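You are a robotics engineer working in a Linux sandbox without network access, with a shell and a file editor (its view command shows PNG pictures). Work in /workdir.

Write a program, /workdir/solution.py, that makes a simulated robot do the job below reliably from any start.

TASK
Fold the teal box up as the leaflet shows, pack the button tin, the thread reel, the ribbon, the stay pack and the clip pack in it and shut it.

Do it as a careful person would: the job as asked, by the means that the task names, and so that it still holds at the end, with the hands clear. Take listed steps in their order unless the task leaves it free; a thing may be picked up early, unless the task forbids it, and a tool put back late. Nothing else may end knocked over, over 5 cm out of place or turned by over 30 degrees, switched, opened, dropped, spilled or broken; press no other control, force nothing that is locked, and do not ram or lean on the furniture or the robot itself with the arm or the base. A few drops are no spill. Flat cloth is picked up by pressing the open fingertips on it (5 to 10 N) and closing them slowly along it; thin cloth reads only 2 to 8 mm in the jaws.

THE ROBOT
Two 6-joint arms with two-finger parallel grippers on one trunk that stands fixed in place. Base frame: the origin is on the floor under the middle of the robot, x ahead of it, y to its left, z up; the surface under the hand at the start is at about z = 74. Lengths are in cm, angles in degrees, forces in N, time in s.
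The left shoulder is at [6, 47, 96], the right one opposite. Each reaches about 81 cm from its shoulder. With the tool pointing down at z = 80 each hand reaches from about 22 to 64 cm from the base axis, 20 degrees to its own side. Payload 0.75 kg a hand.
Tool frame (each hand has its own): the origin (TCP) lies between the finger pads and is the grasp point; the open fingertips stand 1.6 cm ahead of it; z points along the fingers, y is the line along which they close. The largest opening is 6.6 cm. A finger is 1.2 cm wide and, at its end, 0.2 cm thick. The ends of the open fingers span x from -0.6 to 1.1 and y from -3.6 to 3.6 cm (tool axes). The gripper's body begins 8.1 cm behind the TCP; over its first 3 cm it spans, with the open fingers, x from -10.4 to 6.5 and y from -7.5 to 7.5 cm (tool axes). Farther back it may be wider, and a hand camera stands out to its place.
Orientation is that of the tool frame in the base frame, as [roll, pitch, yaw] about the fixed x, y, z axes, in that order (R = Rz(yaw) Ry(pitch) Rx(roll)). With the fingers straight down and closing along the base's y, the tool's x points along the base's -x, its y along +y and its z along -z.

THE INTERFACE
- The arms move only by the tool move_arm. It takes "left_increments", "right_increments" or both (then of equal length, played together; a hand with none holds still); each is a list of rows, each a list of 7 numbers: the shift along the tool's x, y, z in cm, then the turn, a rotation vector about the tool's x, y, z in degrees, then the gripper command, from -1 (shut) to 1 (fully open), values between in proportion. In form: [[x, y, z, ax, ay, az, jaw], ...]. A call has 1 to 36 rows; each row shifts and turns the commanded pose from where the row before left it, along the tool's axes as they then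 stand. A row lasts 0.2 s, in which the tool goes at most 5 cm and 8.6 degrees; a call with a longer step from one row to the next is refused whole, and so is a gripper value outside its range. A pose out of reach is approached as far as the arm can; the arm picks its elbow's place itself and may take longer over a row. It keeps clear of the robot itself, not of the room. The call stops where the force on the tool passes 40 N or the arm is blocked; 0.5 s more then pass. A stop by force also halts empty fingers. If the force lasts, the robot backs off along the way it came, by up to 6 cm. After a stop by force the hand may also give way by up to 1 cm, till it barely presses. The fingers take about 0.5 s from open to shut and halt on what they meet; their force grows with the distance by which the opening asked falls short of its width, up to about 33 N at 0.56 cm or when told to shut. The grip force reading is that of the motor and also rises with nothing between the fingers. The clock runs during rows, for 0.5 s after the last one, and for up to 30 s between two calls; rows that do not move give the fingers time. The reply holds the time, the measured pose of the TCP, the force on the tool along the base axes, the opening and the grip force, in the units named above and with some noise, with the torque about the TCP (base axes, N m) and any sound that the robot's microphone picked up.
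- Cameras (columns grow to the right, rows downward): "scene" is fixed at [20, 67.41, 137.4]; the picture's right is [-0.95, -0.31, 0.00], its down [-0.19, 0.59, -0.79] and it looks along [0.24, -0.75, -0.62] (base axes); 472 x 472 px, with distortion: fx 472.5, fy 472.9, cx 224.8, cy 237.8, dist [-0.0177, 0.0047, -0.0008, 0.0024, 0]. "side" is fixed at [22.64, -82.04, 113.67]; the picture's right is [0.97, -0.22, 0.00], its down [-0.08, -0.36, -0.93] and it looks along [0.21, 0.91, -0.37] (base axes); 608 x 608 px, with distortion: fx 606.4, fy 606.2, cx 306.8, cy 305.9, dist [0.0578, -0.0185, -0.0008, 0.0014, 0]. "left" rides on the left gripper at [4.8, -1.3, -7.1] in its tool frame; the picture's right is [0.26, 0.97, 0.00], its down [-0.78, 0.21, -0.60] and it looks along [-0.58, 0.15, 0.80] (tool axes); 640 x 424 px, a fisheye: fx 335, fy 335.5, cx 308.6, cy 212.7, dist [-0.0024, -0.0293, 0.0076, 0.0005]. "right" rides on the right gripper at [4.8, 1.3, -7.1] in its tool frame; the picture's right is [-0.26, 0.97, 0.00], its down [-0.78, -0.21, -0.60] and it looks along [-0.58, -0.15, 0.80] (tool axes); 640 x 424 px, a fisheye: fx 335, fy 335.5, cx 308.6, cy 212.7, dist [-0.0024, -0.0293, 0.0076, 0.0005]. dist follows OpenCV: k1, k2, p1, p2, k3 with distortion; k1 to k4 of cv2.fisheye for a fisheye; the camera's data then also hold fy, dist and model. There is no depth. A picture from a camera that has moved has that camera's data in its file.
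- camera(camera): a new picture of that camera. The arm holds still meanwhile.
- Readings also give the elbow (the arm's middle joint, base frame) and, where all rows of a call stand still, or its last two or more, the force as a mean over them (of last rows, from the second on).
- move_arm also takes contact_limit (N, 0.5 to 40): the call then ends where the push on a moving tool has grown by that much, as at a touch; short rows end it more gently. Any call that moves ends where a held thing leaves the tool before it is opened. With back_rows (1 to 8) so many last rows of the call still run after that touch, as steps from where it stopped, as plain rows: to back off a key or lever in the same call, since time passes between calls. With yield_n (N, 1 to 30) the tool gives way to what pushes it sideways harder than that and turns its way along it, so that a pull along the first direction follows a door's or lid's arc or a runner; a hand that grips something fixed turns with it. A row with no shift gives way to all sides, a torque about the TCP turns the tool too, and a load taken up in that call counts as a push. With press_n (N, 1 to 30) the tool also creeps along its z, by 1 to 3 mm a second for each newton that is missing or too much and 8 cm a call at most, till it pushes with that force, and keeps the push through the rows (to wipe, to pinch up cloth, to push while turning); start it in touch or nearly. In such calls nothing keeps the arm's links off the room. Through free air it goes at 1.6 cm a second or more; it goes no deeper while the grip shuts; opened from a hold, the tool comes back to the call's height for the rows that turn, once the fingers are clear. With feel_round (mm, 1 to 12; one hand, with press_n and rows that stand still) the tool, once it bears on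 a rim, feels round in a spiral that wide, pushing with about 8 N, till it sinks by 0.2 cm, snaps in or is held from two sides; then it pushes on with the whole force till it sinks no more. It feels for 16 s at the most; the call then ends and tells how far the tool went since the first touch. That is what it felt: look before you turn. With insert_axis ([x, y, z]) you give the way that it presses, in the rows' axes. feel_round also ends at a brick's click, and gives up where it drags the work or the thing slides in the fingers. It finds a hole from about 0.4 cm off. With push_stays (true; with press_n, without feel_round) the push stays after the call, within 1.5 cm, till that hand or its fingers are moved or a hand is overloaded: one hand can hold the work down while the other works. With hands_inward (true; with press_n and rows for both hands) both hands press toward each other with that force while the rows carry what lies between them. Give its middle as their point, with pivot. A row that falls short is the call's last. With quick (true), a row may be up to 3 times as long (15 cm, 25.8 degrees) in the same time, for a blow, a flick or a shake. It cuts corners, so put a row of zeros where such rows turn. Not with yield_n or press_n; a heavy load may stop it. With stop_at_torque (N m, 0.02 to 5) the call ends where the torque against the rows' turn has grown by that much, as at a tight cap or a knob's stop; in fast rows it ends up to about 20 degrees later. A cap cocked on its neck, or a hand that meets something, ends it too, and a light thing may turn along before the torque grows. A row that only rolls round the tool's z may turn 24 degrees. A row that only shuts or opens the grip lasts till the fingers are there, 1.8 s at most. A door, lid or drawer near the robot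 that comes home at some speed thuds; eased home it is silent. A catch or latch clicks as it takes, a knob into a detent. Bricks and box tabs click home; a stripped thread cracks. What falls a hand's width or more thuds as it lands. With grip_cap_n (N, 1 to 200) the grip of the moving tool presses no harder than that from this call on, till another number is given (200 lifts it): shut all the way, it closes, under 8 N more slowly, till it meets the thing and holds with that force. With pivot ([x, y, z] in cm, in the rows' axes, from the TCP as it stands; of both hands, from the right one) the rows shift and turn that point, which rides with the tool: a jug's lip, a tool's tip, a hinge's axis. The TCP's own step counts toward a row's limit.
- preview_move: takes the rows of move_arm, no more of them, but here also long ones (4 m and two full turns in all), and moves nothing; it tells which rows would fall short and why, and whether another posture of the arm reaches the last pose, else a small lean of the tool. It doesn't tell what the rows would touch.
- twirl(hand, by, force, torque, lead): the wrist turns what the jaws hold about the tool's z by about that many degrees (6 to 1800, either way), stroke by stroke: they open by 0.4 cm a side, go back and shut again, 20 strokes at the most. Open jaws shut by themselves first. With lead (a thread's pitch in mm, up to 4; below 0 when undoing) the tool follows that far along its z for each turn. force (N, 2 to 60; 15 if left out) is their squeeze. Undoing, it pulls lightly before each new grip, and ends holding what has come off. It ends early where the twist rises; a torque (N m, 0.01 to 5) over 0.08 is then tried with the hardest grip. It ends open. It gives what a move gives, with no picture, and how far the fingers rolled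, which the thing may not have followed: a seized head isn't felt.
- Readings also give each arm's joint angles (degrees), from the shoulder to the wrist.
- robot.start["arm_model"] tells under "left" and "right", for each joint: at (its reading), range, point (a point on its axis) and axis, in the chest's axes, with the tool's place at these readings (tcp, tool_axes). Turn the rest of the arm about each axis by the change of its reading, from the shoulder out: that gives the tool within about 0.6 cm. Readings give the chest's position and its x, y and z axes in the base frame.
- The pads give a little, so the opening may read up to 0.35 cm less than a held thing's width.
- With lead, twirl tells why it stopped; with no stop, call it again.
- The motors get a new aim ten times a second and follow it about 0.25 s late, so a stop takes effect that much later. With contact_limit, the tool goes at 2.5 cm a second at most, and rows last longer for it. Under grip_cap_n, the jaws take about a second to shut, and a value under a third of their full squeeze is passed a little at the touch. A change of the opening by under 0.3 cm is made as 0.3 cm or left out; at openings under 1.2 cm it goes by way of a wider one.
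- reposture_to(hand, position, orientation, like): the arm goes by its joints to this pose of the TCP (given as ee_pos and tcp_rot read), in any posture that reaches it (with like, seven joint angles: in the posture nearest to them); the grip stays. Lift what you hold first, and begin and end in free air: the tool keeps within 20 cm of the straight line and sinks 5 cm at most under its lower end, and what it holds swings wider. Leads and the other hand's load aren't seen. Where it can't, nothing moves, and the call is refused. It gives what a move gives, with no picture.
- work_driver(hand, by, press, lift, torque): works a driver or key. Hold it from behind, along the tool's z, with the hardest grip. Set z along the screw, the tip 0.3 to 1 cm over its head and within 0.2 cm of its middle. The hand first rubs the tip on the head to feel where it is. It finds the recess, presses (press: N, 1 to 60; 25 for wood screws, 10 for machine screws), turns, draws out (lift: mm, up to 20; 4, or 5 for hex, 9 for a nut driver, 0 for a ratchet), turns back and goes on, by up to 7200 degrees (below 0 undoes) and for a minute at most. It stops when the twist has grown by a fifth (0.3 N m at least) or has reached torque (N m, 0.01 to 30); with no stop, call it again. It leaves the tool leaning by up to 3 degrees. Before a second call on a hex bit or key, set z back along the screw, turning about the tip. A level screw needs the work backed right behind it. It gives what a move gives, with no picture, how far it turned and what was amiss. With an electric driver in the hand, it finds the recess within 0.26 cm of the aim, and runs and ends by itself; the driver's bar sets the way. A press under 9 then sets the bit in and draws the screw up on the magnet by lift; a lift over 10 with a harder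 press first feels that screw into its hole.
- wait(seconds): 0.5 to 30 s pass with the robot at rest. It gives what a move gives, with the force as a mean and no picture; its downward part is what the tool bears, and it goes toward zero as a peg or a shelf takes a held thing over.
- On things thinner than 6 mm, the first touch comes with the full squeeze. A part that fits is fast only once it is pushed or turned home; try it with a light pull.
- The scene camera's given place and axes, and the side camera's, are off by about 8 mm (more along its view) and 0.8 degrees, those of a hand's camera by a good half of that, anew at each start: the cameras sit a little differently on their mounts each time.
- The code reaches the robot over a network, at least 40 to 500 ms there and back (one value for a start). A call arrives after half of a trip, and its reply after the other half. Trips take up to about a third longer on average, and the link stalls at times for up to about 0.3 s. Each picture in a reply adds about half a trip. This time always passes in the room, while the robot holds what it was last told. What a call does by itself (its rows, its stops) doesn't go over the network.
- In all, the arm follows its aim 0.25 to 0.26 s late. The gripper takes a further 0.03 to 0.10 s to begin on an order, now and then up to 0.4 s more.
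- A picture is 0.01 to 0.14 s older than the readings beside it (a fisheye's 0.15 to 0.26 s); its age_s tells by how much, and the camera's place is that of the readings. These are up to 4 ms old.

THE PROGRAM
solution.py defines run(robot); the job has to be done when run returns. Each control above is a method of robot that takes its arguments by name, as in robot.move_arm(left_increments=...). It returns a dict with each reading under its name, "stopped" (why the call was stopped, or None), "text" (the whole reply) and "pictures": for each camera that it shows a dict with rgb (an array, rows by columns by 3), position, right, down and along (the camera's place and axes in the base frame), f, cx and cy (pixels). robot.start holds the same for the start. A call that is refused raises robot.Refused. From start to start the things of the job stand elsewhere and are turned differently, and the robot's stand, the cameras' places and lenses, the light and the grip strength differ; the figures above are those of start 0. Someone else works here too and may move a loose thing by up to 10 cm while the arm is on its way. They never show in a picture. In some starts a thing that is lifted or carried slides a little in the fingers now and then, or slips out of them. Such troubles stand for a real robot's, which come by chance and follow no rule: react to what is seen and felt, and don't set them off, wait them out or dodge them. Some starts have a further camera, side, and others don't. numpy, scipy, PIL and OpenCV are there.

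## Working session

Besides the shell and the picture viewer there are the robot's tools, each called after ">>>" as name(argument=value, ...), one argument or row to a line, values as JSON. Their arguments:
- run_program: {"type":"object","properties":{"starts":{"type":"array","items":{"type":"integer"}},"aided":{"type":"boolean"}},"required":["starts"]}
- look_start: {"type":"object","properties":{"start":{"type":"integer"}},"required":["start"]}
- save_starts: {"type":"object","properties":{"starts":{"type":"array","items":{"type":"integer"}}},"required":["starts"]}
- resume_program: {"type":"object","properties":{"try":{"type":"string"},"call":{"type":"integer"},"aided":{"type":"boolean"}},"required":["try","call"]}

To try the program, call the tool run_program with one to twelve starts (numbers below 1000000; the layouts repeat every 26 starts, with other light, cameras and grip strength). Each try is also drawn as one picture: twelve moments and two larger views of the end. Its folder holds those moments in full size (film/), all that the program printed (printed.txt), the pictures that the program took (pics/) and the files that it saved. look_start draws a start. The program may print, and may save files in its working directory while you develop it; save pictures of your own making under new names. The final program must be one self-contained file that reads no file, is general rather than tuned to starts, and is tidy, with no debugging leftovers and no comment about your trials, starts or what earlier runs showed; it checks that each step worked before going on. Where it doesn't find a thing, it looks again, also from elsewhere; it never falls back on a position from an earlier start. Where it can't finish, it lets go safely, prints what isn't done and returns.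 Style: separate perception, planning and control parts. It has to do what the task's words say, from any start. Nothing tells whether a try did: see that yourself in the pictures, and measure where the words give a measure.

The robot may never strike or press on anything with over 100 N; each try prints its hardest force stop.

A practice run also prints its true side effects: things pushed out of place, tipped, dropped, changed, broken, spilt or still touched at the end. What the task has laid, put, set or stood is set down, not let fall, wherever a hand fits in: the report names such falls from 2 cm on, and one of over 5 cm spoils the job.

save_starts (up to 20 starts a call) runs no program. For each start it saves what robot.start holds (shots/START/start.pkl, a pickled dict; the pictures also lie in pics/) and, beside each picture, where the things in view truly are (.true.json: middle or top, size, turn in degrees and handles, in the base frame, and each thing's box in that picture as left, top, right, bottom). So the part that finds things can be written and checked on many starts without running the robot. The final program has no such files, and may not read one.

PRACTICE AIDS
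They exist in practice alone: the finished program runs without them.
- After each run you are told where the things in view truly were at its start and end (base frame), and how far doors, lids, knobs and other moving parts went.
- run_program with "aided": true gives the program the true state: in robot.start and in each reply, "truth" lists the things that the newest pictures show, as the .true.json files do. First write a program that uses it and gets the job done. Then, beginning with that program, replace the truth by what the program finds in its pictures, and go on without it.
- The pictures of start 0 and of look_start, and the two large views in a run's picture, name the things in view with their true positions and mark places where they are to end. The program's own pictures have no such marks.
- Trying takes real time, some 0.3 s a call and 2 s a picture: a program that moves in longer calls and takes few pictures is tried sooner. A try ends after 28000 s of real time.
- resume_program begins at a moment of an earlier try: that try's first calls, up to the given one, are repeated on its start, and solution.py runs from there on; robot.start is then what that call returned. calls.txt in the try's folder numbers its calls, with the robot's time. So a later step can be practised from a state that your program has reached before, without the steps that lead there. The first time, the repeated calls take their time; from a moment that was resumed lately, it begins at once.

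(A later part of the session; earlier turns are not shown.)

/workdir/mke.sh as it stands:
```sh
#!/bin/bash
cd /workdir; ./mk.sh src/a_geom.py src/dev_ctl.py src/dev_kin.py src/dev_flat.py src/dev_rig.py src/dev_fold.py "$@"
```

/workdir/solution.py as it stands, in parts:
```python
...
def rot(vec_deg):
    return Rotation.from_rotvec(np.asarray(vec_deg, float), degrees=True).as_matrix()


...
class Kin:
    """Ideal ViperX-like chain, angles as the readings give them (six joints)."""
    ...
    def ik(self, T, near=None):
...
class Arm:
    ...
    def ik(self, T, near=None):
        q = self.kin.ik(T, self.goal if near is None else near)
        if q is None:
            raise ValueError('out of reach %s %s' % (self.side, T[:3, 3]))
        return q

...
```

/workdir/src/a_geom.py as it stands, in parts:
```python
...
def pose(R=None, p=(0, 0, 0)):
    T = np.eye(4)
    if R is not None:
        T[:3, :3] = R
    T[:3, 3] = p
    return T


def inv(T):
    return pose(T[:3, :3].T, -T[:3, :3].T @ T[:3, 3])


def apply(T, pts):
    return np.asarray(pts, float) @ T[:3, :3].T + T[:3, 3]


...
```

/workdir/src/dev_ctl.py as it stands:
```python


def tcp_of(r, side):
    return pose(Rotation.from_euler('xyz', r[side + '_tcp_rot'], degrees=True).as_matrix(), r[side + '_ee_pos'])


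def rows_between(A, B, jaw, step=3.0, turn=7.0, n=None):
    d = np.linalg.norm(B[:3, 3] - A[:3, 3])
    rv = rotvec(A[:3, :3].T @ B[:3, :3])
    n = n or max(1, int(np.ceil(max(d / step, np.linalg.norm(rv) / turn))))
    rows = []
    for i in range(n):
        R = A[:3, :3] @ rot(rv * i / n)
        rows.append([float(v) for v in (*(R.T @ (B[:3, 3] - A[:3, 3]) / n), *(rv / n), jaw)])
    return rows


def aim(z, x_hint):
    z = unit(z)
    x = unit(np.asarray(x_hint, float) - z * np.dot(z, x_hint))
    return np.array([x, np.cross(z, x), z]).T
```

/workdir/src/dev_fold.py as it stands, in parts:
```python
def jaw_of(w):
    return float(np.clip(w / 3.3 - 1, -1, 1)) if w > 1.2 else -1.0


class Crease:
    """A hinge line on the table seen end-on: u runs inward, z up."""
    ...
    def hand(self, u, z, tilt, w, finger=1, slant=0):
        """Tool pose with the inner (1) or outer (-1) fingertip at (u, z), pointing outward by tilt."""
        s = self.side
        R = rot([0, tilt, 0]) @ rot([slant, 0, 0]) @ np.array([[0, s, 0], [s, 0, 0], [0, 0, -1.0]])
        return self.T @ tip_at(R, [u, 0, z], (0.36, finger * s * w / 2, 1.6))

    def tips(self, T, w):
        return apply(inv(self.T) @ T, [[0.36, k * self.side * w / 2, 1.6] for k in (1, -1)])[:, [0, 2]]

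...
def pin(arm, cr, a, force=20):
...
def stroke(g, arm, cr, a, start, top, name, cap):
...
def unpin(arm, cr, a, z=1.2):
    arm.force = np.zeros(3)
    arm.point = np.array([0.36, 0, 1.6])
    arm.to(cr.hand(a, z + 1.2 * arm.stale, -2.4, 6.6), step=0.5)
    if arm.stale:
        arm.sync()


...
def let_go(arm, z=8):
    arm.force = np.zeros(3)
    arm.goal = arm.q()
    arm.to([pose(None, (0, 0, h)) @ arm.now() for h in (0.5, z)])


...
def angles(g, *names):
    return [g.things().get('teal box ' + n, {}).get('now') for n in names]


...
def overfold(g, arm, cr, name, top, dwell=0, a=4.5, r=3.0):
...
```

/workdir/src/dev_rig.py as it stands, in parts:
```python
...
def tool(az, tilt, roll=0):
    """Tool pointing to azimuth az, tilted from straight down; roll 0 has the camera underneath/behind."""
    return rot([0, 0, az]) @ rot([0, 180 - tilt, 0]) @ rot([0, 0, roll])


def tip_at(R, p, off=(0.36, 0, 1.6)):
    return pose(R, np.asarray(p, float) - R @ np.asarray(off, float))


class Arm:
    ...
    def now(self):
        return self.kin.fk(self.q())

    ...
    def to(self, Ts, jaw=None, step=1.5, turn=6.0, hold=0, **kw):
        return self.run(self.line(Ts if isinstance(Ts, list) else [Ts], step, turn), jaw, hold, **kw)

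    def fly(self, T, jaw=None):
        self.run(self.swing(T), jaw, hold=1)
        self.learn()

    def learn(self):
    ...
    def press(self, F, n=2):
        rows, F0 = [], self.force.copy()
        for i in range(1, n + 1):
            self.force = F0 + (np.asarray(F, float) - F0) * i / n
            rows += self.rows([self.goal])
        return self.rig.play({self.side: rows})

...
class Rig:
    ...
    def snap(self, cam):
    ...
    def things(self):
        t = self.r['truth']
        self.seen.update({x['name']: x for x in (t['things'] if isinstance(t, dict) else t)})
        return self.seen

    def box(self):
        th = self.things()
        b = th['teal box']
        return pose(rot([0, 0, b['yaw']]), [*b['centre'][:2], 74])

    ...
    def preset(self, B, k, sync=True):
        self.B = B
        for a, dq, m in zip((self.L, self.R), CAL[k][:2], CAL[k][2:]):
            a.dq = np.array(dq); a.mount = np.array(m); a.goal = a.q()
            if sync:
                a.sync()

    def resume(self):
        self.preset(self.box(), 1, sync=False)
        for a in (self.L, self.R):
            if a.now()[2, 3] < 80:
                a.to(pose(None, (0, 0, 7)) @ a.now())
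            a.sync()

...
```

View /workdir/v/a.png

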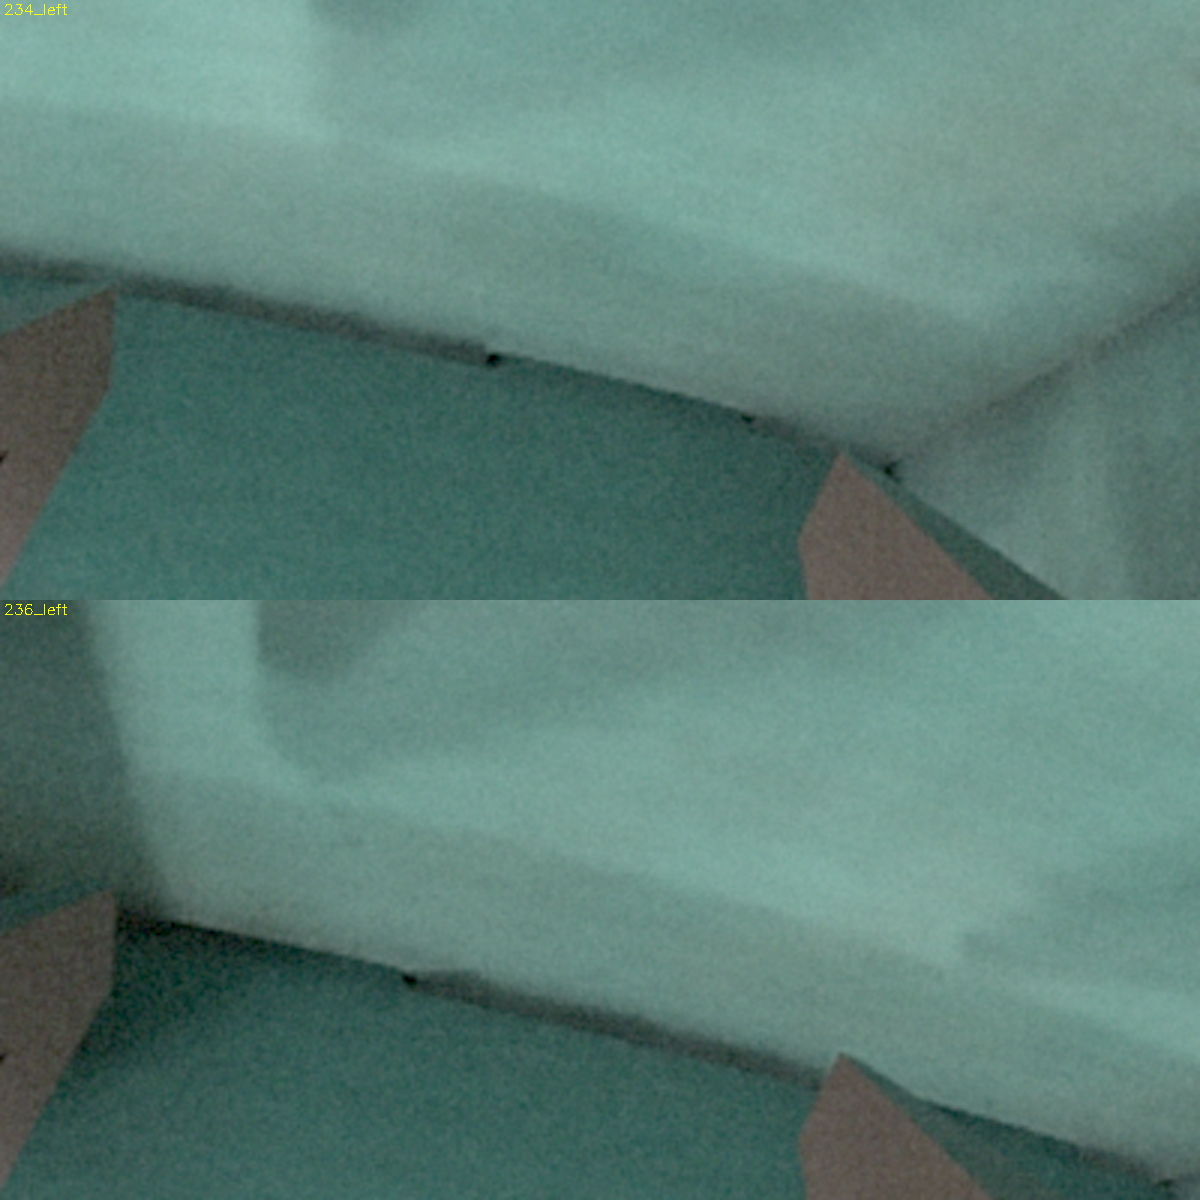

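```bash
cd /workdir; awk '$2>378 && $2<392' runs/039_start1/calls.txt | tr '\n' ';'; cat > exp/e18.py <<'EOF'

def work(g):
    L, R = g.L, g.R
    g.preset(g.box(), 1, sync=False)
    known = set()
    def rep(tag):
        fw, wt, iw = angles(g, 'front wall', 'wall top', 'inner wall')
        d = lambda a: np.array([-np.cos(np.radians(a)), np.sin(np.radians(a))])
        p = np.array([0, 0.15]) + 4.51 * d(fw) + 0.66 * d(fw + wt) + 4.53 * d(fw + wt + iw)
        lines = [l for l in g.r['text'].split('\n') if l.split(':')[0] not in known]
        known.update(l.split(':')[0] for l in lines)
        print(tag, fw, wt, iw, 'tab %.3f %.3f' % (p[0], p[1] - 0.15 * abs(d(fw + wt + iw)[0])), 'w', g.r['right_width'], g.r['right_gripper_force'], g.things()['teal box']['centre'], [l[:60] for l in lines] if len(lines) < 8 else '', [k for k in g.r if 'sound' in k or 'hear' in k])
    rep('start')
    u = 0
    for cap in (8, 11, 13, 15, 17, 19, 22, 26, 200, 14, 10, 7, 5, 3, 1.5):
        w0 = g.r['right_width']
        dy = min(0.1, max(0, 0.8 - u)); u += dy
        g.r = g.robot.move_arm(right_increments=[[0, -dy, 0, 0, 0, 0, -1]] + [[0, 0, 0, 0, 0, 0, -1]] * 3, grip_cap_n=cap)
        rep(cap)
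EOF
./mke.sh exp/e18.py
```

```text
170 378.8 s move_arm;171 380.3 s move_arm;172 382.0 s move_arm;173 384.1 s move_arm;174 386.0 s move_arm;175 387.7 s move_arm;176 389.2 s move_arm;177 389.5 s camera;178 391.8 s move_arm;
```

>>> resume_program(
  try="039_start1",
  call=174,
  aided=true,
)

```text
start 1: the program ran to its end; ended at 410 s after 15 calls; force stops 0; side effects: trim box front is still touched; trim box inner is still touched; trim box lid is still touched; picture: runs/045_start1/film.png
truly, at the start (base frame, cm): teal box middle [39.9, 4.3, 74.1], turned -2.0 degrees; button tin middle [37.5, -25.6, 75.9], turned -111.0 degrees; teal box inside top [39.9, 4.5, 74.3], turned -2.0 degrees; thread reel middle [34.4, -33.7, 76.3], turned -111.0 degrees; ribbon middle [45.5, -28.7, 75.7], turned -111.0 degrees; stay pack middle [42.6, -36.6, 75.8], turned -21.0 degrees; clip pack middle [52.6, -33.8, 75.9], turned -111.0 degrees; teal box left front ear middle [27.6, -5.4, 74.1], turned to -0.0 degrees (shut 90.0, open 0.0); teal box left side middle [28.0, 4.7, 74.1], turned to 0.0 degrees (shut 90.0, open 0.0); teal box front wall middle [39.5, -5.6, 74.1], turned to -0.0 degrees (shut 90.0, open 0.0); teal box wall top middle [39.4, -8.2, 74.1], turned to -0.0 degrees (shut 90.0, open 0.0); teal box inner wall middle [39.3, -10.7, 74.1], turned to 0.0 degrees (shut 90.0, open 0.0); teal box left back ear middle [28.3, 14.6, 74.1], turned to 0.0 degrees (shut 90.0, open 0.0); trim board middle [44.0, -32.6, 74.4], turned -111.0 degrees; teal box back wall middle [40.2, 14.2, 74.1], turned to -0.0 degrees (shut 90.0, open 0.0); teal box right front ear middle [51.4, -6.3, 74.1], turned to -0.0 degrees (shut 90.0, open 0.0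)
truly, at the end (base frame, cm): teal box middle [38.7, 6.9, 74.3], turned -20.0 degrees; button tin middle [37.5, -25.6, 75.9], turned -111.0 degrees; teal box inside top [38.8, 7.1, 74.4], turned -20.0 degrees; thread reel middle [34.4, -33.7, 76.3], turned -111.0 degrees; ribbon middle [45.5, -28.7, 75.7], turned -111.0 degrees; stay pack middle [42.6, -36.6, 75.8], turned -21.0 degrees; clip pack middle [52.6, -33.8, 75.9], turned -111.0 degrees; teal box front wall middle [36.1, -0.2, 76.6], turned to 89.9 degrees (shut 90.0, open 0.0); teal box inner wall middle [36.3, 0.4, 76.8], turned to 108.3 degrees (shut 90.0, open 0.0); teal box wall top middle [36.2, 0.1, 79.0], turned to 71.9 degrees (shut 90.0, open 0.0); teal box lid middle [45.4, 25.1, 74.1], turned to 0.4 degrees (shut 90.0, open 0.0); teal box back wall middle [42.2, 16.3, 74.2], turned to 0.3 degrees (shut 90.0, open 0.0); teal box right front ear middle [42.6, -2.3, 76.6], turned to 89.6 degrees (shut 90.0, open 0.0); teal box left front ear middle [29.8, 2.4, 76.6], turned to 89.6 degrees (shut 90.0, open 0.0); teal box left back ear middle [34.7, 16.6, 76.4], turned to 84.0 degrees (shut 90.0, open 0.0); teal box right back ear middle [48.0, 11.6, 76.4], turned to 84.6 degrees (shut 90.0, open 0.0)
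truly, parts that move: teal box left front ear turns from 90 (shut) to 0 (open) degrees: -0 at the start, -0 to 104.6 on the way, 89.6 at the end; teal box left side turns from 90 (shut) to 0 (open) degrees: 0 at the start, 0 to 85.4 on the way, 85.4 at the end; teal box front wall turns from 90 (shut) to 0 (open) degrees: -0 at the start, -0 to 91.6 on the way, 89.9 at the end; teal box wall top turns from 90 (shut) to 0 (open) degrees: -0 at the start, -0 to 96.9 on the way, 71.9 at the end; teal box inner wall turns from 90 (shut) to 0 (open) degrees: 0 at the start, 0 to 108.7 on the way, 108.3 at the end; teal box left back ear turns from 90 (shut) to 0 (open) degrees: 0 at the start, 0 to 84 on the way, 84 at the end; teal box back wall turns from 90 (shut) to 0 (open) degrees: -0 at the start, -0.1 to 2.4 on the way, 0.3 at the end; teal box right front ear turns from 90 (shut) to 0 (open) degrees: -0 at the start, -0 to 102.2 on the way, 89.6 at the end
start 88.6 96.3 62.2 tab 2.310 0.371 w 2.51 3.2 [38.7, 6.9, 74.2]  []
8 88.6 96.2 62.3 tab 2.310 0.372 w 2.48 6.8 [38.7, 6.9, 74.2] ['left_mean force: [2.38, -0.25, 22.66]', 'right_mean force: [12.42, 20.26, -6.55]'] []
11 88.6 95.4 63.4 tab 2.289 0.373 w 2.44 9.9 [38.7, 6.9, 74.4] [] []
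13 88.5 88.4 73.7 tab 2.046 0.372 w 2.21 12.0 [38.7, 6.9, 74.4] [] []
15 88.5 85.0 79.0 tab 1.900 0.368 w 2.05 13.4 [38.7, 6.9, 74.4] [] []
17 88.6 78.6 89.0 tab 1.614 0.370 w 1.78 13.9 [38.7, 6.9, 74.4] [] []
19 89.0 73.1 98.6 tab 1.281 0.367 w 1.49 15.2 [38.7, 6.9, 74.4] [] []
22 89.9 71.5 108.7 tab 0.610 0.340 w 0.82 20.2 [38.7, 6.9, 74.3] [] []
26 89.9 71.7 108.5 tab 0.610 0.338 w 0.82 20.0 [38.7, 6.9, 74.3] [] []
200 89.9 71.7 108.5 tab 0.610 0.338 w 0.82 20.6 [38.7, 6.9, 74.3] [] []
14 89.9 71.7 108.5 tab 0.610 0.338 w 0.82 20.3 [38.7, 6.9, 74.3] [] []
10 89.9 71.8 108.4 tab 0.611 0.337 w 0.82 20.1 [38.7, 6.9, 74.3] [] []
7 89.9 71.8 108.4 tab 0.611 0.337 w 0.82 20.2 [38.7, 6.9, 74.3] [] []
5 89.9 71.8 108.4 tab 0.611 0.337 w 0.82 19.9 [38.7, 6.9, 74.3] [] []
3 89.9 71.8 108.4 tab 0.611 0.337 w 0.82 20.2 [38.7, 6.9, 74.3] [] []
1.5 89.9 71.9 108.3 tab 0.611 0.336 w 0.82 20.1 [38.7, 6.9, 74.3] [] []
```

```bash
cd /workdir; cat > exp/e18.py <<'EOF'

def work(g):
    L, R = g.L, g.R
    g.resume()
    B = g.box()
    cr = Crease(B, (-5.35, -7.66), (0, 1), 4.5, 1)
    L.fly(cr.hand(1.3, 4, 10, 6.6), 1)
    L.to(cr.hand(1.3, 0.8, 10, 6.6)); L.learn()
    L.point = np.array([0.36, 3.3, 1.6])
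    for u in np.arange(1.2, 0.0, -0.12):
        L.to(cr.hand(u, 0.7, 10, 6.6))
        L.to(cr.hand(u, 0.25, 10, 6.6), step=0.25)
        L.press([0, 0, -8])
        print('%.2f' % u, cr.tips(L.now(), 6.6)[0], g.things()['teal box']['centre'])
        L.force = np.zeros(3)
    L.to(cr.hand(0.7, 1.5, 10, 6.6))
    g.snap('left')
    L.to(pose(None, (0, 0, 1)) @ B @ tip_at(tool(-90, 5, 0), [-5.35, -9.5, 1]))
    g.snap('left')
EOF
./mke.sh exp/e18.py
```

```text
(no output)
```

>>> resume_program(
  try="024_start1",
  call=10,
  aided=true,
)

```text
start 1: the program ran to its end; ended at 72 s after 38 calls; force stops 0; side effects: none; picture: runs/046_start1/film.png
truly, at the start (base frame, cm): teal box middle [39.9, 4.3, 74.1], turned -2.0 degrees; button tin middle [37.5, -25.6, 75.9], turned -111.0 degrees; teal box inside top [39.9, 4.5, 74.3], turned -2.0 degrees; thread reel middle [34.4, -33.7, 76.3], turned -111.0 degrees; ribbon middle [45.5, -28.7, 75.7], turned -111.0 degrees; stay pack middle [42.6, -36.6, 75.8], turned -21.0 degrees; clip pack middle [52.6, -33.8, 75.9], turned -111.0 degrees; teal box left front ear middle [27.6, -5.4, 74.1], turned to -0.0 degrees (shut 90.0, open 0.0); teal box left side middle [28.0, 4.7, 74.1], turned to 0.0 degrees (shut 90.0, open 0.0); teal box front wall middle [39.5, -5.6, 74.1], turned to -0.0 degrees (shut 90.0, open 0.0); teal box wall top middle [39.4, -8.2, 74.1], turned to -0.0 degrees (shut 90.0, open 0.0); teal box inner wall middle [39.3, -10.7, 74.1], turned to 0.0 degrees (shut 90.0, open 0.0); teal box left back ear middle [28.3, 14.6, 74.1], turned to 0.0 degrees (shut 90.0, open 0.0); trim board middle [44.0, -32.6, 74.4], turned -111.0 degrees; teal box back wall middle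 [40.2, 14.2, 74.1], turned to -0.0 degrees (shut 90.0, open 0.0); teal box right front ear middle [51.4, -6.3, 74.1], turned to -0.0 degrees (shut 90.0, open 0.0)
truly, at the end (base frame, cm): teal box middle [41.9, 16.6, 74.2], turned -2.0 degrees; button tin middle [37.5, -25.6, 75.9], turned -111.0 degrees; teal box inside top [41.9, 16.7, 74.3], turned -2.0 degrees; thread reel middle [34.4, -33.7, 76.3], turned -111.0 degrees; ribbon middle [45.5, -28.7, 75.7], turned -111.0 degrees; stay pack middle [42.6, -36.6, 75.8], turned -21.0 degrees; clip pack middle [52.6, -33.8, 75.9], turned -111.0 degrees; teal box front wall middle [41.6, 6.7, 74.2], turned to 0.0 degrees (shut 90.0, open 0.0); teal box wall top middle [41.5, 4.1, 74.2], turned to 0.0 degrees (shut 90.0, open 0.0); teal box left front ear middle [29.7, 6.8, 74.2], turned to 0.0 degrees (shut 90.0, open 0.0); teal box inner wall middle [41.4, 1.5, 74.2], turned to 0.0 degrees (shut 90.0, open 0.0); teal box left side middle [30.0, 17.0, 74.2], turned to 0.0 degrees (shut 90.0, open 0.0); teal box right front ear middle [53.5, 6.0, 74.2], turned to 0.0 degrees (shut 90.0, open 0.0); teal box right side middle [53.8, 16.2, 74.2], turned to 0.0 degrees (shut 90.0, open 0.0); teal box back wall middle [42.2, 26.5, 74.2], turned to -0.0 degrees (shut 90.0, open 0.0); teal box left back ear middle [30.3, 26.8, 74.2], turned to 0.0 degrees (shut 90.0, open 0.0)
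truly, parts that move: teal box left front ear turns from 90 (shut) to 0 (open) degrees: -0 at the start, -0 to -0 on the way, 0 at the end; teal box left side turns from 90 (shut) to 0 (open) degrees: 0 at the start, 0 to 0 on the way, 0 at the end; teal box front wall turns from 90 (shut) to 0 (open) degrees: -0 at the start, -0 to -0 on the way, 0 at the end; teal box wall top turns from 90 (shut) to 0 (open) degrees: -0 at the start, -0 to -0 on the way, 0 at the end; teal box inner wall turns from 90 (shut) to 0 (open) degrees: 0 at the start, 0 to 0 on the way, 0 at the end; teal box left back ear turns from 90 (shut) to 0 (open) degrees: 0 at the start, 0 to 0 on the way, 0 at the end; teal box back wall turns from 90 (shut) to 0 (open) degrees: -0 at the start, -0 to -0 on the way, -0 at the end; teal box right front ear turns from 90 (shut) to 0 (open) degrees: -0 at the start, -0 to -0 on the way, 0 at the end
1.20 [1.09 0.31] [42.1, 16.3, 74.1]
1.08 [0.95 0.32] [42.1, 16.3, 74.1]
0.96 [0.8  0.32] [42.1, 16.3, 74.2]
0.84 [0.76 0.3 ] [42.1, 16.4, 74.2]
0.72 [0.59 0.13] [42.0, 16.4, 74.2]
0.60 [0.47 0.31] [42.0, 16.4, 74.2]
0.48 [0.39 0.33] [42.0, 16.4, 74.2]
0.36 [0.21 0.32] [42.0, 16.4, 74.2]
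0.24 [0.26 0.31] [42.0, 16.5, 74.2]
0.12 [0.12 0.3 ] [42.0, 16.5, 74.2]
```

```bash
cd /workdir; cat >> src/dev_fold.py <<'EOF'


def tab_state(g, tag):
    fw, wt, iw = angles(g, 'front wall', 'wall top', 'inner wall')
    d = lambda a: np.array([-np.cos(np.radians(a)), np.sin(np.radians(a))])
    p = np.array([0, 0.15]) + 4.51 * d(fw) + 0.66 * d(fw + wt) + 4.53 * d(fw + wt + iw)
    print(tag, fw, wt, iw, 'tab %.3f %.3f' % (p[0], p[1] - 0.15 * abs(d(fw + wt + iw)[0])), 'w', g.r['right_width'], g.r['right_gripper_force'], g.things()['teal box']['centre'])
EOF
cat > exp/e18.py <<'EOF'

def work(g):
    L, R = g.L, g.R
    g.resume()
    cr = Crease(g.box(), (0, -7.66), (0, 1), 9.4, 1)
    at = lambda z, t=0: cr.hand(0.33, z, t, 0)
    R.fly(at(8), jaw_of(2))
    R.to(at(1.6), step=1.2); R.learn()
    for cap in (6, 9, 12, 16):
        R.to(at(1.6), -1, hold=10, grip_cap_n=cap)
        tab_state(g, cap)
        R.to(at(1.6), jaw_of(1.6), hold=2)
        tab_state(g, ' open')
    R.to(at(1.6, -5))
    R.to(at(1.6, -5), -1, hold=2, grip_cap_n=200)
    for t in (0, 5, 9):
        R.to(at(1.6, t), turn=2)
        tab_state(g, 'tilt %d' % t)
    R.to(at(1.6, 3), jaw_of(2), hold=2)
    tab_state(g, ' open')
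    R.to(at(8))
EOF
./mke.sh exp/e18.py
```

```text
(no output)
```

>>> resume_program(
  try="039_start1",
  call=180,
  aided=true,
)

```text
start 1: the program ran to its end; ended at 429 s after 20 calls; force stops 0; side effects: none; picture: runs/047_start1/film.png
truly, at the start (base frame, cm): teal box middle [39.9, 4.3, 74.1], turned -2.0 degrees; button tin middle [37.5, -25.6, 75.9], turned -111.0 degrees; teal box inside top [39.9, 4.5, 74.3], turned -2.0 degrees; thread reel middle [34.4, -33.7, 76.3], turned -111.0 degrees; ribbon middle [45.5, -28.7, 75.7], turned -111.0 degrees; stay pack middle [42.6, -36.6, 75.8], turned -21.0 degrees; clip pack middle [52.6, -33.8, 75.9], turned -111.0 degrees; teal box left front ear middle [27.6, -5.4, 74.1], turned to -0.0 degrees (shut 90.0, open 0.0); teal box left side middle [28.0, 4.7, 74.1], turned to 0.0 degrees (shut 90.0, open 0.0); teal box front wall middle [39.5, -5.6, 74.1], turned to -0.0 degrees (shut 90.0, open 0.0); teal box wall top middle [39.4, -8.2, 74.1], turned to -0.0 degrees (shut 90.0, open 0.0); teal box inner wall middle [39.3, -10.7, 74.1], turned to 0.0 degrees (shut 90.0, open 0.0); teal box left back ear middle [28.3, 14.6, 74.1], turned to 0.0 degrees (shut 90.0, open 0.0); trim board middle [44.0, -32.6, 74.4], turned -111.0 degrees; teal box back wall middle [40.2, 14.2, 74.1], turned to -0.0 degrees (shut 90.0, open 0.0); teal box right front ear middle [51.4, -6.3, 74.1], turned to -0.0 degrees (shut 90.0, open 0.0)
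truly, at the end (base frame, cm): teal box middle [38.8, 6.9, 74.2], turned -20.0 degrees; button tin middle [37.5, -25.6, 75.9], turned -111.0 degrees; teal box inside top [38.9, 7.1, 74.3], turned -20.0 degrees; thread reel middle [34.4, -33.7, 76.3], turned -111.0 degrees; ribbon middle [45.5, -28.7, 75.7], turned -111.0 degrees; stay pack middle [42.6, -36.6, 75.8], turned -21.0 degrees; clip pack middle [52.6, -33.8, 75.9], turned -111.0 degrees; teal box wall top middle [36.2, 0.0, 78.7], turned to 76.6 degrees (shut 90.0, open 0.0); teal box inner wall middle [36.4, 0.4, 76.6], turned to 102.2 degrees (shut 90.0, open 0.0); teal box front wall middle [36.1, -0.3, 76.4], turned to 89.5 degrees (shut 90.0, open 0.0); teal box lid middle [45.6, 25.0, 74.1], turned to 0.1 degrees (shut 90.0, open 0.0); teal box back wall middle [42.3, 16.2, 74.2], turned to -0.1 degrees (shut 90.0, open 0.0); teal box left front ear middle [29.8, 2.4, 76.4], turned to 89.6 degrees (shut 90.0, open 0.0); teal box right front ear middle [42.6, -2.4, 76.5], turned to 89.6 degrees (shut 90.0, open 0.0); teal box left back ear middle [34.8, 16.5, 76.4], turned to 84.0 degrees (shut 90.0, open 0.0); teal box right back ear middle [48.2, 11.5, 76.5], turned to 84.5 degrees (shut 90.0, open 0.0)
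truly, parts that move: teal box left front ear turns from 90 (shut) to 0 (open) degrees: -0 at the start, -0 to 89.6 on the way, 89.6 at the end; teal box left side turns from 90 (shut) to 0 (open) degrees: 0 at the start, 0 to 89.8 on the way, 89.1 at the end; teal box front wall turns from 90 (shut) to 0 (open) degrees: -0 at the start, -0 to 90.5 on the way, 89.5 at the end; teal box wall top turns from 90 (shut) to 0 (open) degrees: -0 at the start, -0 to 76.7 on the way, 76.6 at the end; teal box inner wall turns from 90 (shut) to 0 (open) degrees: 0 at the start, 0 to 109.6 on the way, 102.2 at the end; teal box left back ear turns from 90 (shut) to 0 (open) degrees: 0 at the start, 0 to 84 on the way, 84 at the end; teal box back wall turns from 90 (shut) to 0 (open) degrees: -0 at the start, -0.1 to 3.3 on the way, -0.1 at the end; teal box right front ear turns from 90 (shut) to 0 (open) degrees: -0 at the start, -0 to 90 on the way, 89.6 at the end
6 89.7 69.8 107.9 tab 0.800 0.359 w 1.06 4.9 [38.4, 6.8, 74.2]
 open 89.0 72.0 99.4 tab 1.301 0.383 w 1.52 1.9 [38.4, 6.7, 74.2]
9 89.2 71.7 101.0 tab 1.199 0.370 w 1.35 6.9 [38.5, 6.8, 74.2]
 open 89.0 73.2 98.2 tab 1.305 0.369 w 1.49 2.4 [38.5, 6.8, 74.2]
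12 89.1 72.2 100.2 tab 1.224 0.369 w 1.39 9.7 [38.5, 6.8, 74.2]
 open 88.9 73.4 96.6 tab 1.414 0.386 w 1.58 2.7 [38.4, 6.7, 74.2]
16 90.0 70.5 109.6 tab 0.614 0.350 w 0.86 15.7 [38.6, 7.0, 74.2]
 open 88.9 71.5 98.0 tab 1.446 0.413 w 1.62 2.0 [38.5, 6.7, 74.2]
tilt 0 89.7 70.0 107.6 tab 0.809 0.357 w 0.99 19.4 [38.8, 6.7, 74.5]
tilt 5 90.1 72.9 107.3 tab 0.615 0.322 w 0.86 16.2 [38.8, 6.8, 74.6]
tilt 9 90.5 76.7 103.7 tab 0.612 0.274 w 0.89 26.3 [38.8, 6.9, 74.6]
 open 89.5 76.6 102.2 tab 0.736 0.286 w 1.98 0.1 [38.8, 6.9, 74.2]
```

```bash
cd /workdir; tail -1 runs/047_start1/calls.txt
cat > exp/e18.py <<'EOF'

def work(g):
    L, R = g.L, g.R
    g.resume()
    cr = Crease(g.box(), (0, -7.66), (0, 1), 9.4, 1)
    at = lambda z: g.box() @ tip_at(tool(90, 10, 0), [0, -7.15, z])
    R.fly(at(8), -1)
    R.to(at(5.6), step=0.6); R.learn()
    R.to(at(4.9), step=0.3)
    for F in (5, 10, 15, 20, 25, 30):
        R.press([0, 0, -F])
        tab_state(g, '%d %s' % (F, apply(inv(g.box()) @ R.now(), [0.36, 0, 1.6])))
    let_go(R, 4)
    tab_state(g, 'off')
    g.r = g.robot.wait(seconds=10)
    tab_state(g, 'later')
EOF
./mke.sh exp/e18.py
```

```text
200 428.5 s move_arm
```

>>> resume_program(
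  try="047_start1",
  call=200,
  aided=true,
)

```text
start 1: the program ran to its end; ended at 457 s after 13 calls; force stops 0; side effects: none; picture: runs/048_start1/film.png
truly, at the start (base frame, cm): teal box middle [39.9, 4.3, 74.1], turned -2.0 degrees; button tin middle [37.5, -25.6, 75.9], turned -111.0 degrees; teal box inside top [39.9, 4.5, 74.3], turned -2.0 degrees; thread reel middle [34.4, -33.7, 76.3], turned -111.0 degrees; ribbon middle [45.5, -28.7, 75.7], turned -111.0 degrees; stay pack middle [42.6, -36.6, 75.8], turned -21.0 degrees; clip pack middle [52.6, -33.8, 75.9], turned -111.0 degrees; teal box left front ear middle [27.6, -5.4, 74.1], turned to -0.0 degrees (shut 90.0, open 0.0); teal box left side middle [28.0, 4.7, 74.1], turned to 0.0 degrees (shut 90.0, open 0.0); teal box front wall middle [39.5, -5.6, 74.1], turned to -0.0 degrees (shut 90.0, open 0.0); teal box wall top middle [39.4, -8.2, 74.1], turned to -0.0 degrees (shut 90.0, open 0.0); teal box inner wall middle [39.3, -10.7, 74.1], turned to 0.0 degrees (shut 90.0, open 0.0); teal box left back ear middle [28.3, 14.6, 74.1], turned to 0.0 degrees (shut 90.0, open 0.0); trim board middle [44.0, -32.6, 74.4], turned -111.0 degrees; teal box back wall middle [40.2, 14.2, 74.1], turned to -0.0 degrees (shut 90.0, open 0.0); teal box right front ear middle [51.4, -6.3, 74.1], turned to -0.0 degrees (shut 90.0, open 0.0)
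truly, at the end (base frame, cm): teal box middle [38.8, 6.9, 74.2], turned -21.0 degrees; button tin middle [37.5, -25.6, 75.9], turned -111.0 degrees; thread reel middle [34.4, -33.7, 76.3], turned -111.0 degrees; ribbon middle [45.5, -28.7, 75.7], turned -111.0 degrees; stay pack middle [42.6, -36.6, 75.8], turned -21.0 degrees; clip pack middle [52.6, -33.8, 75.9], turned -111.0 degrees; teal box wall top middle [36.2, 0.0, 78.7], turned to 82.5 degrees (shut 90.0, open 0.0); teal box lid middle [45.5, 24.9, 74.1], turned to 0.1 degrees (shut 90.0, open 0.0); teal box inner wall middle [36.3, 0.3, 76.5], turned to 96.5 degrees (shut 90.0, open 0.0); teal box front wall middle [36.1, -0.3, 76.4], turned to 89.4 degrees (shut 90.0, open 0.0); teal box back wall middle [42.2, 16.1, 74.2], turned to -0.1 degrees (shut 90.0, open 0.0); teal box right front ear middle [42.6, -2.4, 76.5], turned to 89.6 degrees (shut 90.0, open 0.0); teal box left back ear middle [34.7, 16.5, 76.4], turned to 84.0 degrees (shut 90.0, open 0.0); teal box left lid wing middle [35.4, 29.0, 74.2], turned to 0.1 degrees (shut 90.0, open 0.0); teal box right back ear middle [48.1, 11.4, 76.5], turned to 84.5 degrees (shut 90.0, open 0.0); teal box lid flap middle [48.7, 33.3, 74.2], turned to 0.0 degrees (shut 90.0, open 0.0)
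truly, parts that move: teal box left front ear turns from 90 (shut) to 0 (open) degrees: -0 at the start, -0 to -0 on the way, -0 at the end; teal box left side turns from 90 (shut) to 0 (open) degrees: 0 at the start, 0 to 89.8 on the way, 89.1 at the end; teal box front wall turns from 90 (shut) to 0 (open) degrees: -0 at the start, -0 to 90.5 on the way, 89.4 at the end; teal box wall top turns from 90 (shut) to 0 (open) degrees: -0 at the start, -0 to 82.5 on the way, 82.5 at the end; teal box inner wall turns from 90 (shut) to 0 (open) degrees: 0 at the start, 0 to 109.6 on the way, 96.5 at the end; teal box left back ear turns from 90 (shut) to 0 (open) degrees: 0 at the start, 0 to 84 on the way, 84 at the end; teal box back wall turns from 90 (shut) to 0 (open) degrees: -0 at the start, -0.9 to 3.3 on the way, -0.1 at the end; teal box right front ear turns from 90 (shut) to 0 (open) degrees: -0 at the start, -0 to 90 on the way, 89.6 at the end
5 [ 0.09 -7.2   4.96] 89.5 80.5 98.5 tab 0.729 0.242 w 0.0 21.4 [38.8, 6.9, 74.2]
   !! 440.1 ['heard: click, click']
10 [ 0.1  -7.19  4.97] 89.5 80.5 98.5 tab 0.729 0.242 w 0.0 21.5 [38.8, 6.9, 74.2]
15 [ 0.09 -7.2   4.97] 89.5 80.5 98.5 tab 0.729 0.242 w 0.0 20.5 [38.8, 6.9, 74.2]
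20 [ 0.1  -7.28  4.99] 89.4 80.8 98.2 tab 0.730 0.240 w 0.0 21.6 [38.8, 6.9, 74.2]
25 [ 0.1  -7.25  4.97] 89.4 81.1 97.9 tab 0.730 0.236 w 0.0 21.3 [38.8, 6.9, 74.2]
30 [ 0.1  -7.34  4.98] 89.4 81.9 97.1 tab 0.732 0.227 w 0.0 21.3 [38.8, 6.9, 74.3]
off 89.4 82.5 96.5 tab 0.733 0.220 w 0.0 20.7 [38.8, 6.9, 74.2]
later 89.4 82.5 96.5 tab 0.733 0.220 w 0.0 21.5 [38.8, 6.9, 74.2]
```

```bash
cd /workdir
cat >> src/dev_fold.py <<'EOF'


def fold_panel(g, arm, name, point, inward, ln, side, top, cap=17):
    make = lambda: Crease(g.box(), point, inward, ln, side)
    arm.fly(make().hand(1.5, 7, -2, 6.6), 1)
    for _ in range(7):
        cr, r = make(), angles(g, name)[0]
        a = min(3.2, 6.6 - 0.55 - ln * np.cos(np.radians(r)))
        pin(arm, cr, a, 24 if r < 3 else 21)
        an = stroke(g, arm, cr, a, r, 26 if r < 3 else min(top, 146), name, cap if r < 3 else 8)
        unpin(arm, cr, a)
        cap += 3
        if an >= min(top, 140) - 1 and angles(g, name)[0] > 45:
            break
    if top > 146:
        overfold(g, arm, make(), name, top, 2, r=ln * 0.7)
        a = 4.5
    unpin(arm, cr, a, 7)
EOF
cat > exp/e19.py <<'EOF'

def work(g):
    L, R = g.L, g.R
    g.resume()
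    R.fly(pose(tool(50, 25, 0), [32, -15, 90]), 1)
    L.to(pose(None, (0, 0, 3)) @ L.now(), 1)
    fold_panel(g, L, 'lid flap', (0, 26.5), (0, -1), 3.47, 1, 108, 22)
    fold_panel(g, L, 'right lid wing', (9.2, 20), (-1, 0), 3.65, -1, 160)
    fold_panel(g, L, 'left lid wing', (-9.2, 20), (1, 0), 3.65, 1, 160)
    g.snap('scene')
EOF
./mke.sh exp/e19.py; python3 - <<'EOF'
exec(open('/workdir/solution.py').read())
B=pose(rot([0,0,-21]),[38.8,6.9,74]); k=Kin('left')
for p,i in (((0,26.5),(0,-1)),((9.2,20),(-1,0)),((-9.2,20),(1,0))):
    for s in (1,-1):
        cr=Crease(B,p,i,3.6,s)
        print(p,s,[np.round(k.ik(cr.hand(2.4,0.3,t,6))) for t in (0,43)])
EOF
```

```text
(0, 26.5) 1 [array([ 19.,  37.,  96.,   0.,  47., 178.]), array([  39.,   45.,   90.,  -44.,   69., -137.])]
(0, 26.5) -1 [array([19., 38., 94.,  0., 48., -2.]), array([ 38.,  46.,  88., -44.,  69.,  42.])]
(9.2, 20) 1 [array([27., 54., 61.,  0., 65., 96.]), array([  29.,   36.,  109., -146.,    9., -118.])]
(9.2, 20) -1 [array([ 27.,  55.,  60.,   0.,  65., -84.]), array([  30.,   36.,  109., -142.,   10.,   59.])]
(-9.2, 20) 1 [array([ 31.,  26., 119.,   0.,  35., -80.]), array([ 28.,  51.,  76.,   5.,  96., -85.])]
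(-9.2, 20) -1 [array([ 30.,  26., 119.,   0.,  35.,  99.]), array([27., 51., 76.,  4., 96., 95.])]
```

```bash
cd /workdir; ls; cat exp/e19.py
```

```text
__pycache__
dev.py
exp
mk.sh
mke.sh
mont.py
pics
runs
shots
solution.py
src
start0
t_cal.py
t_cal2.py
t_fing.py
t_lag.py
t_log.py
t_log2.py
t_outline.py
t_outline2.py
t_outline3.py
t_top.py
v

def work(g):
    L, R = g.L, g.R
    g.resume()
    R.fly(pose(tool(50, 25, 0), [32, -15, 90]), 1)
    L.to(pose(None, (0, 0, 3)) @ L.now(), 1)
    fold_panel(g, L, 'lid flap', (0, 26.5), (0, -1), 3.47, 1, 108, 22)
    fold_panel(g, L, 'right lid wing', (9.2, 20), (-1, 0), 3.65, -1, 160)
    fold_panel(g, L, 'left lid wing', (-9.2, 20), (1, 0), 3.65, 1, 160)
    g.snap('scene')
```

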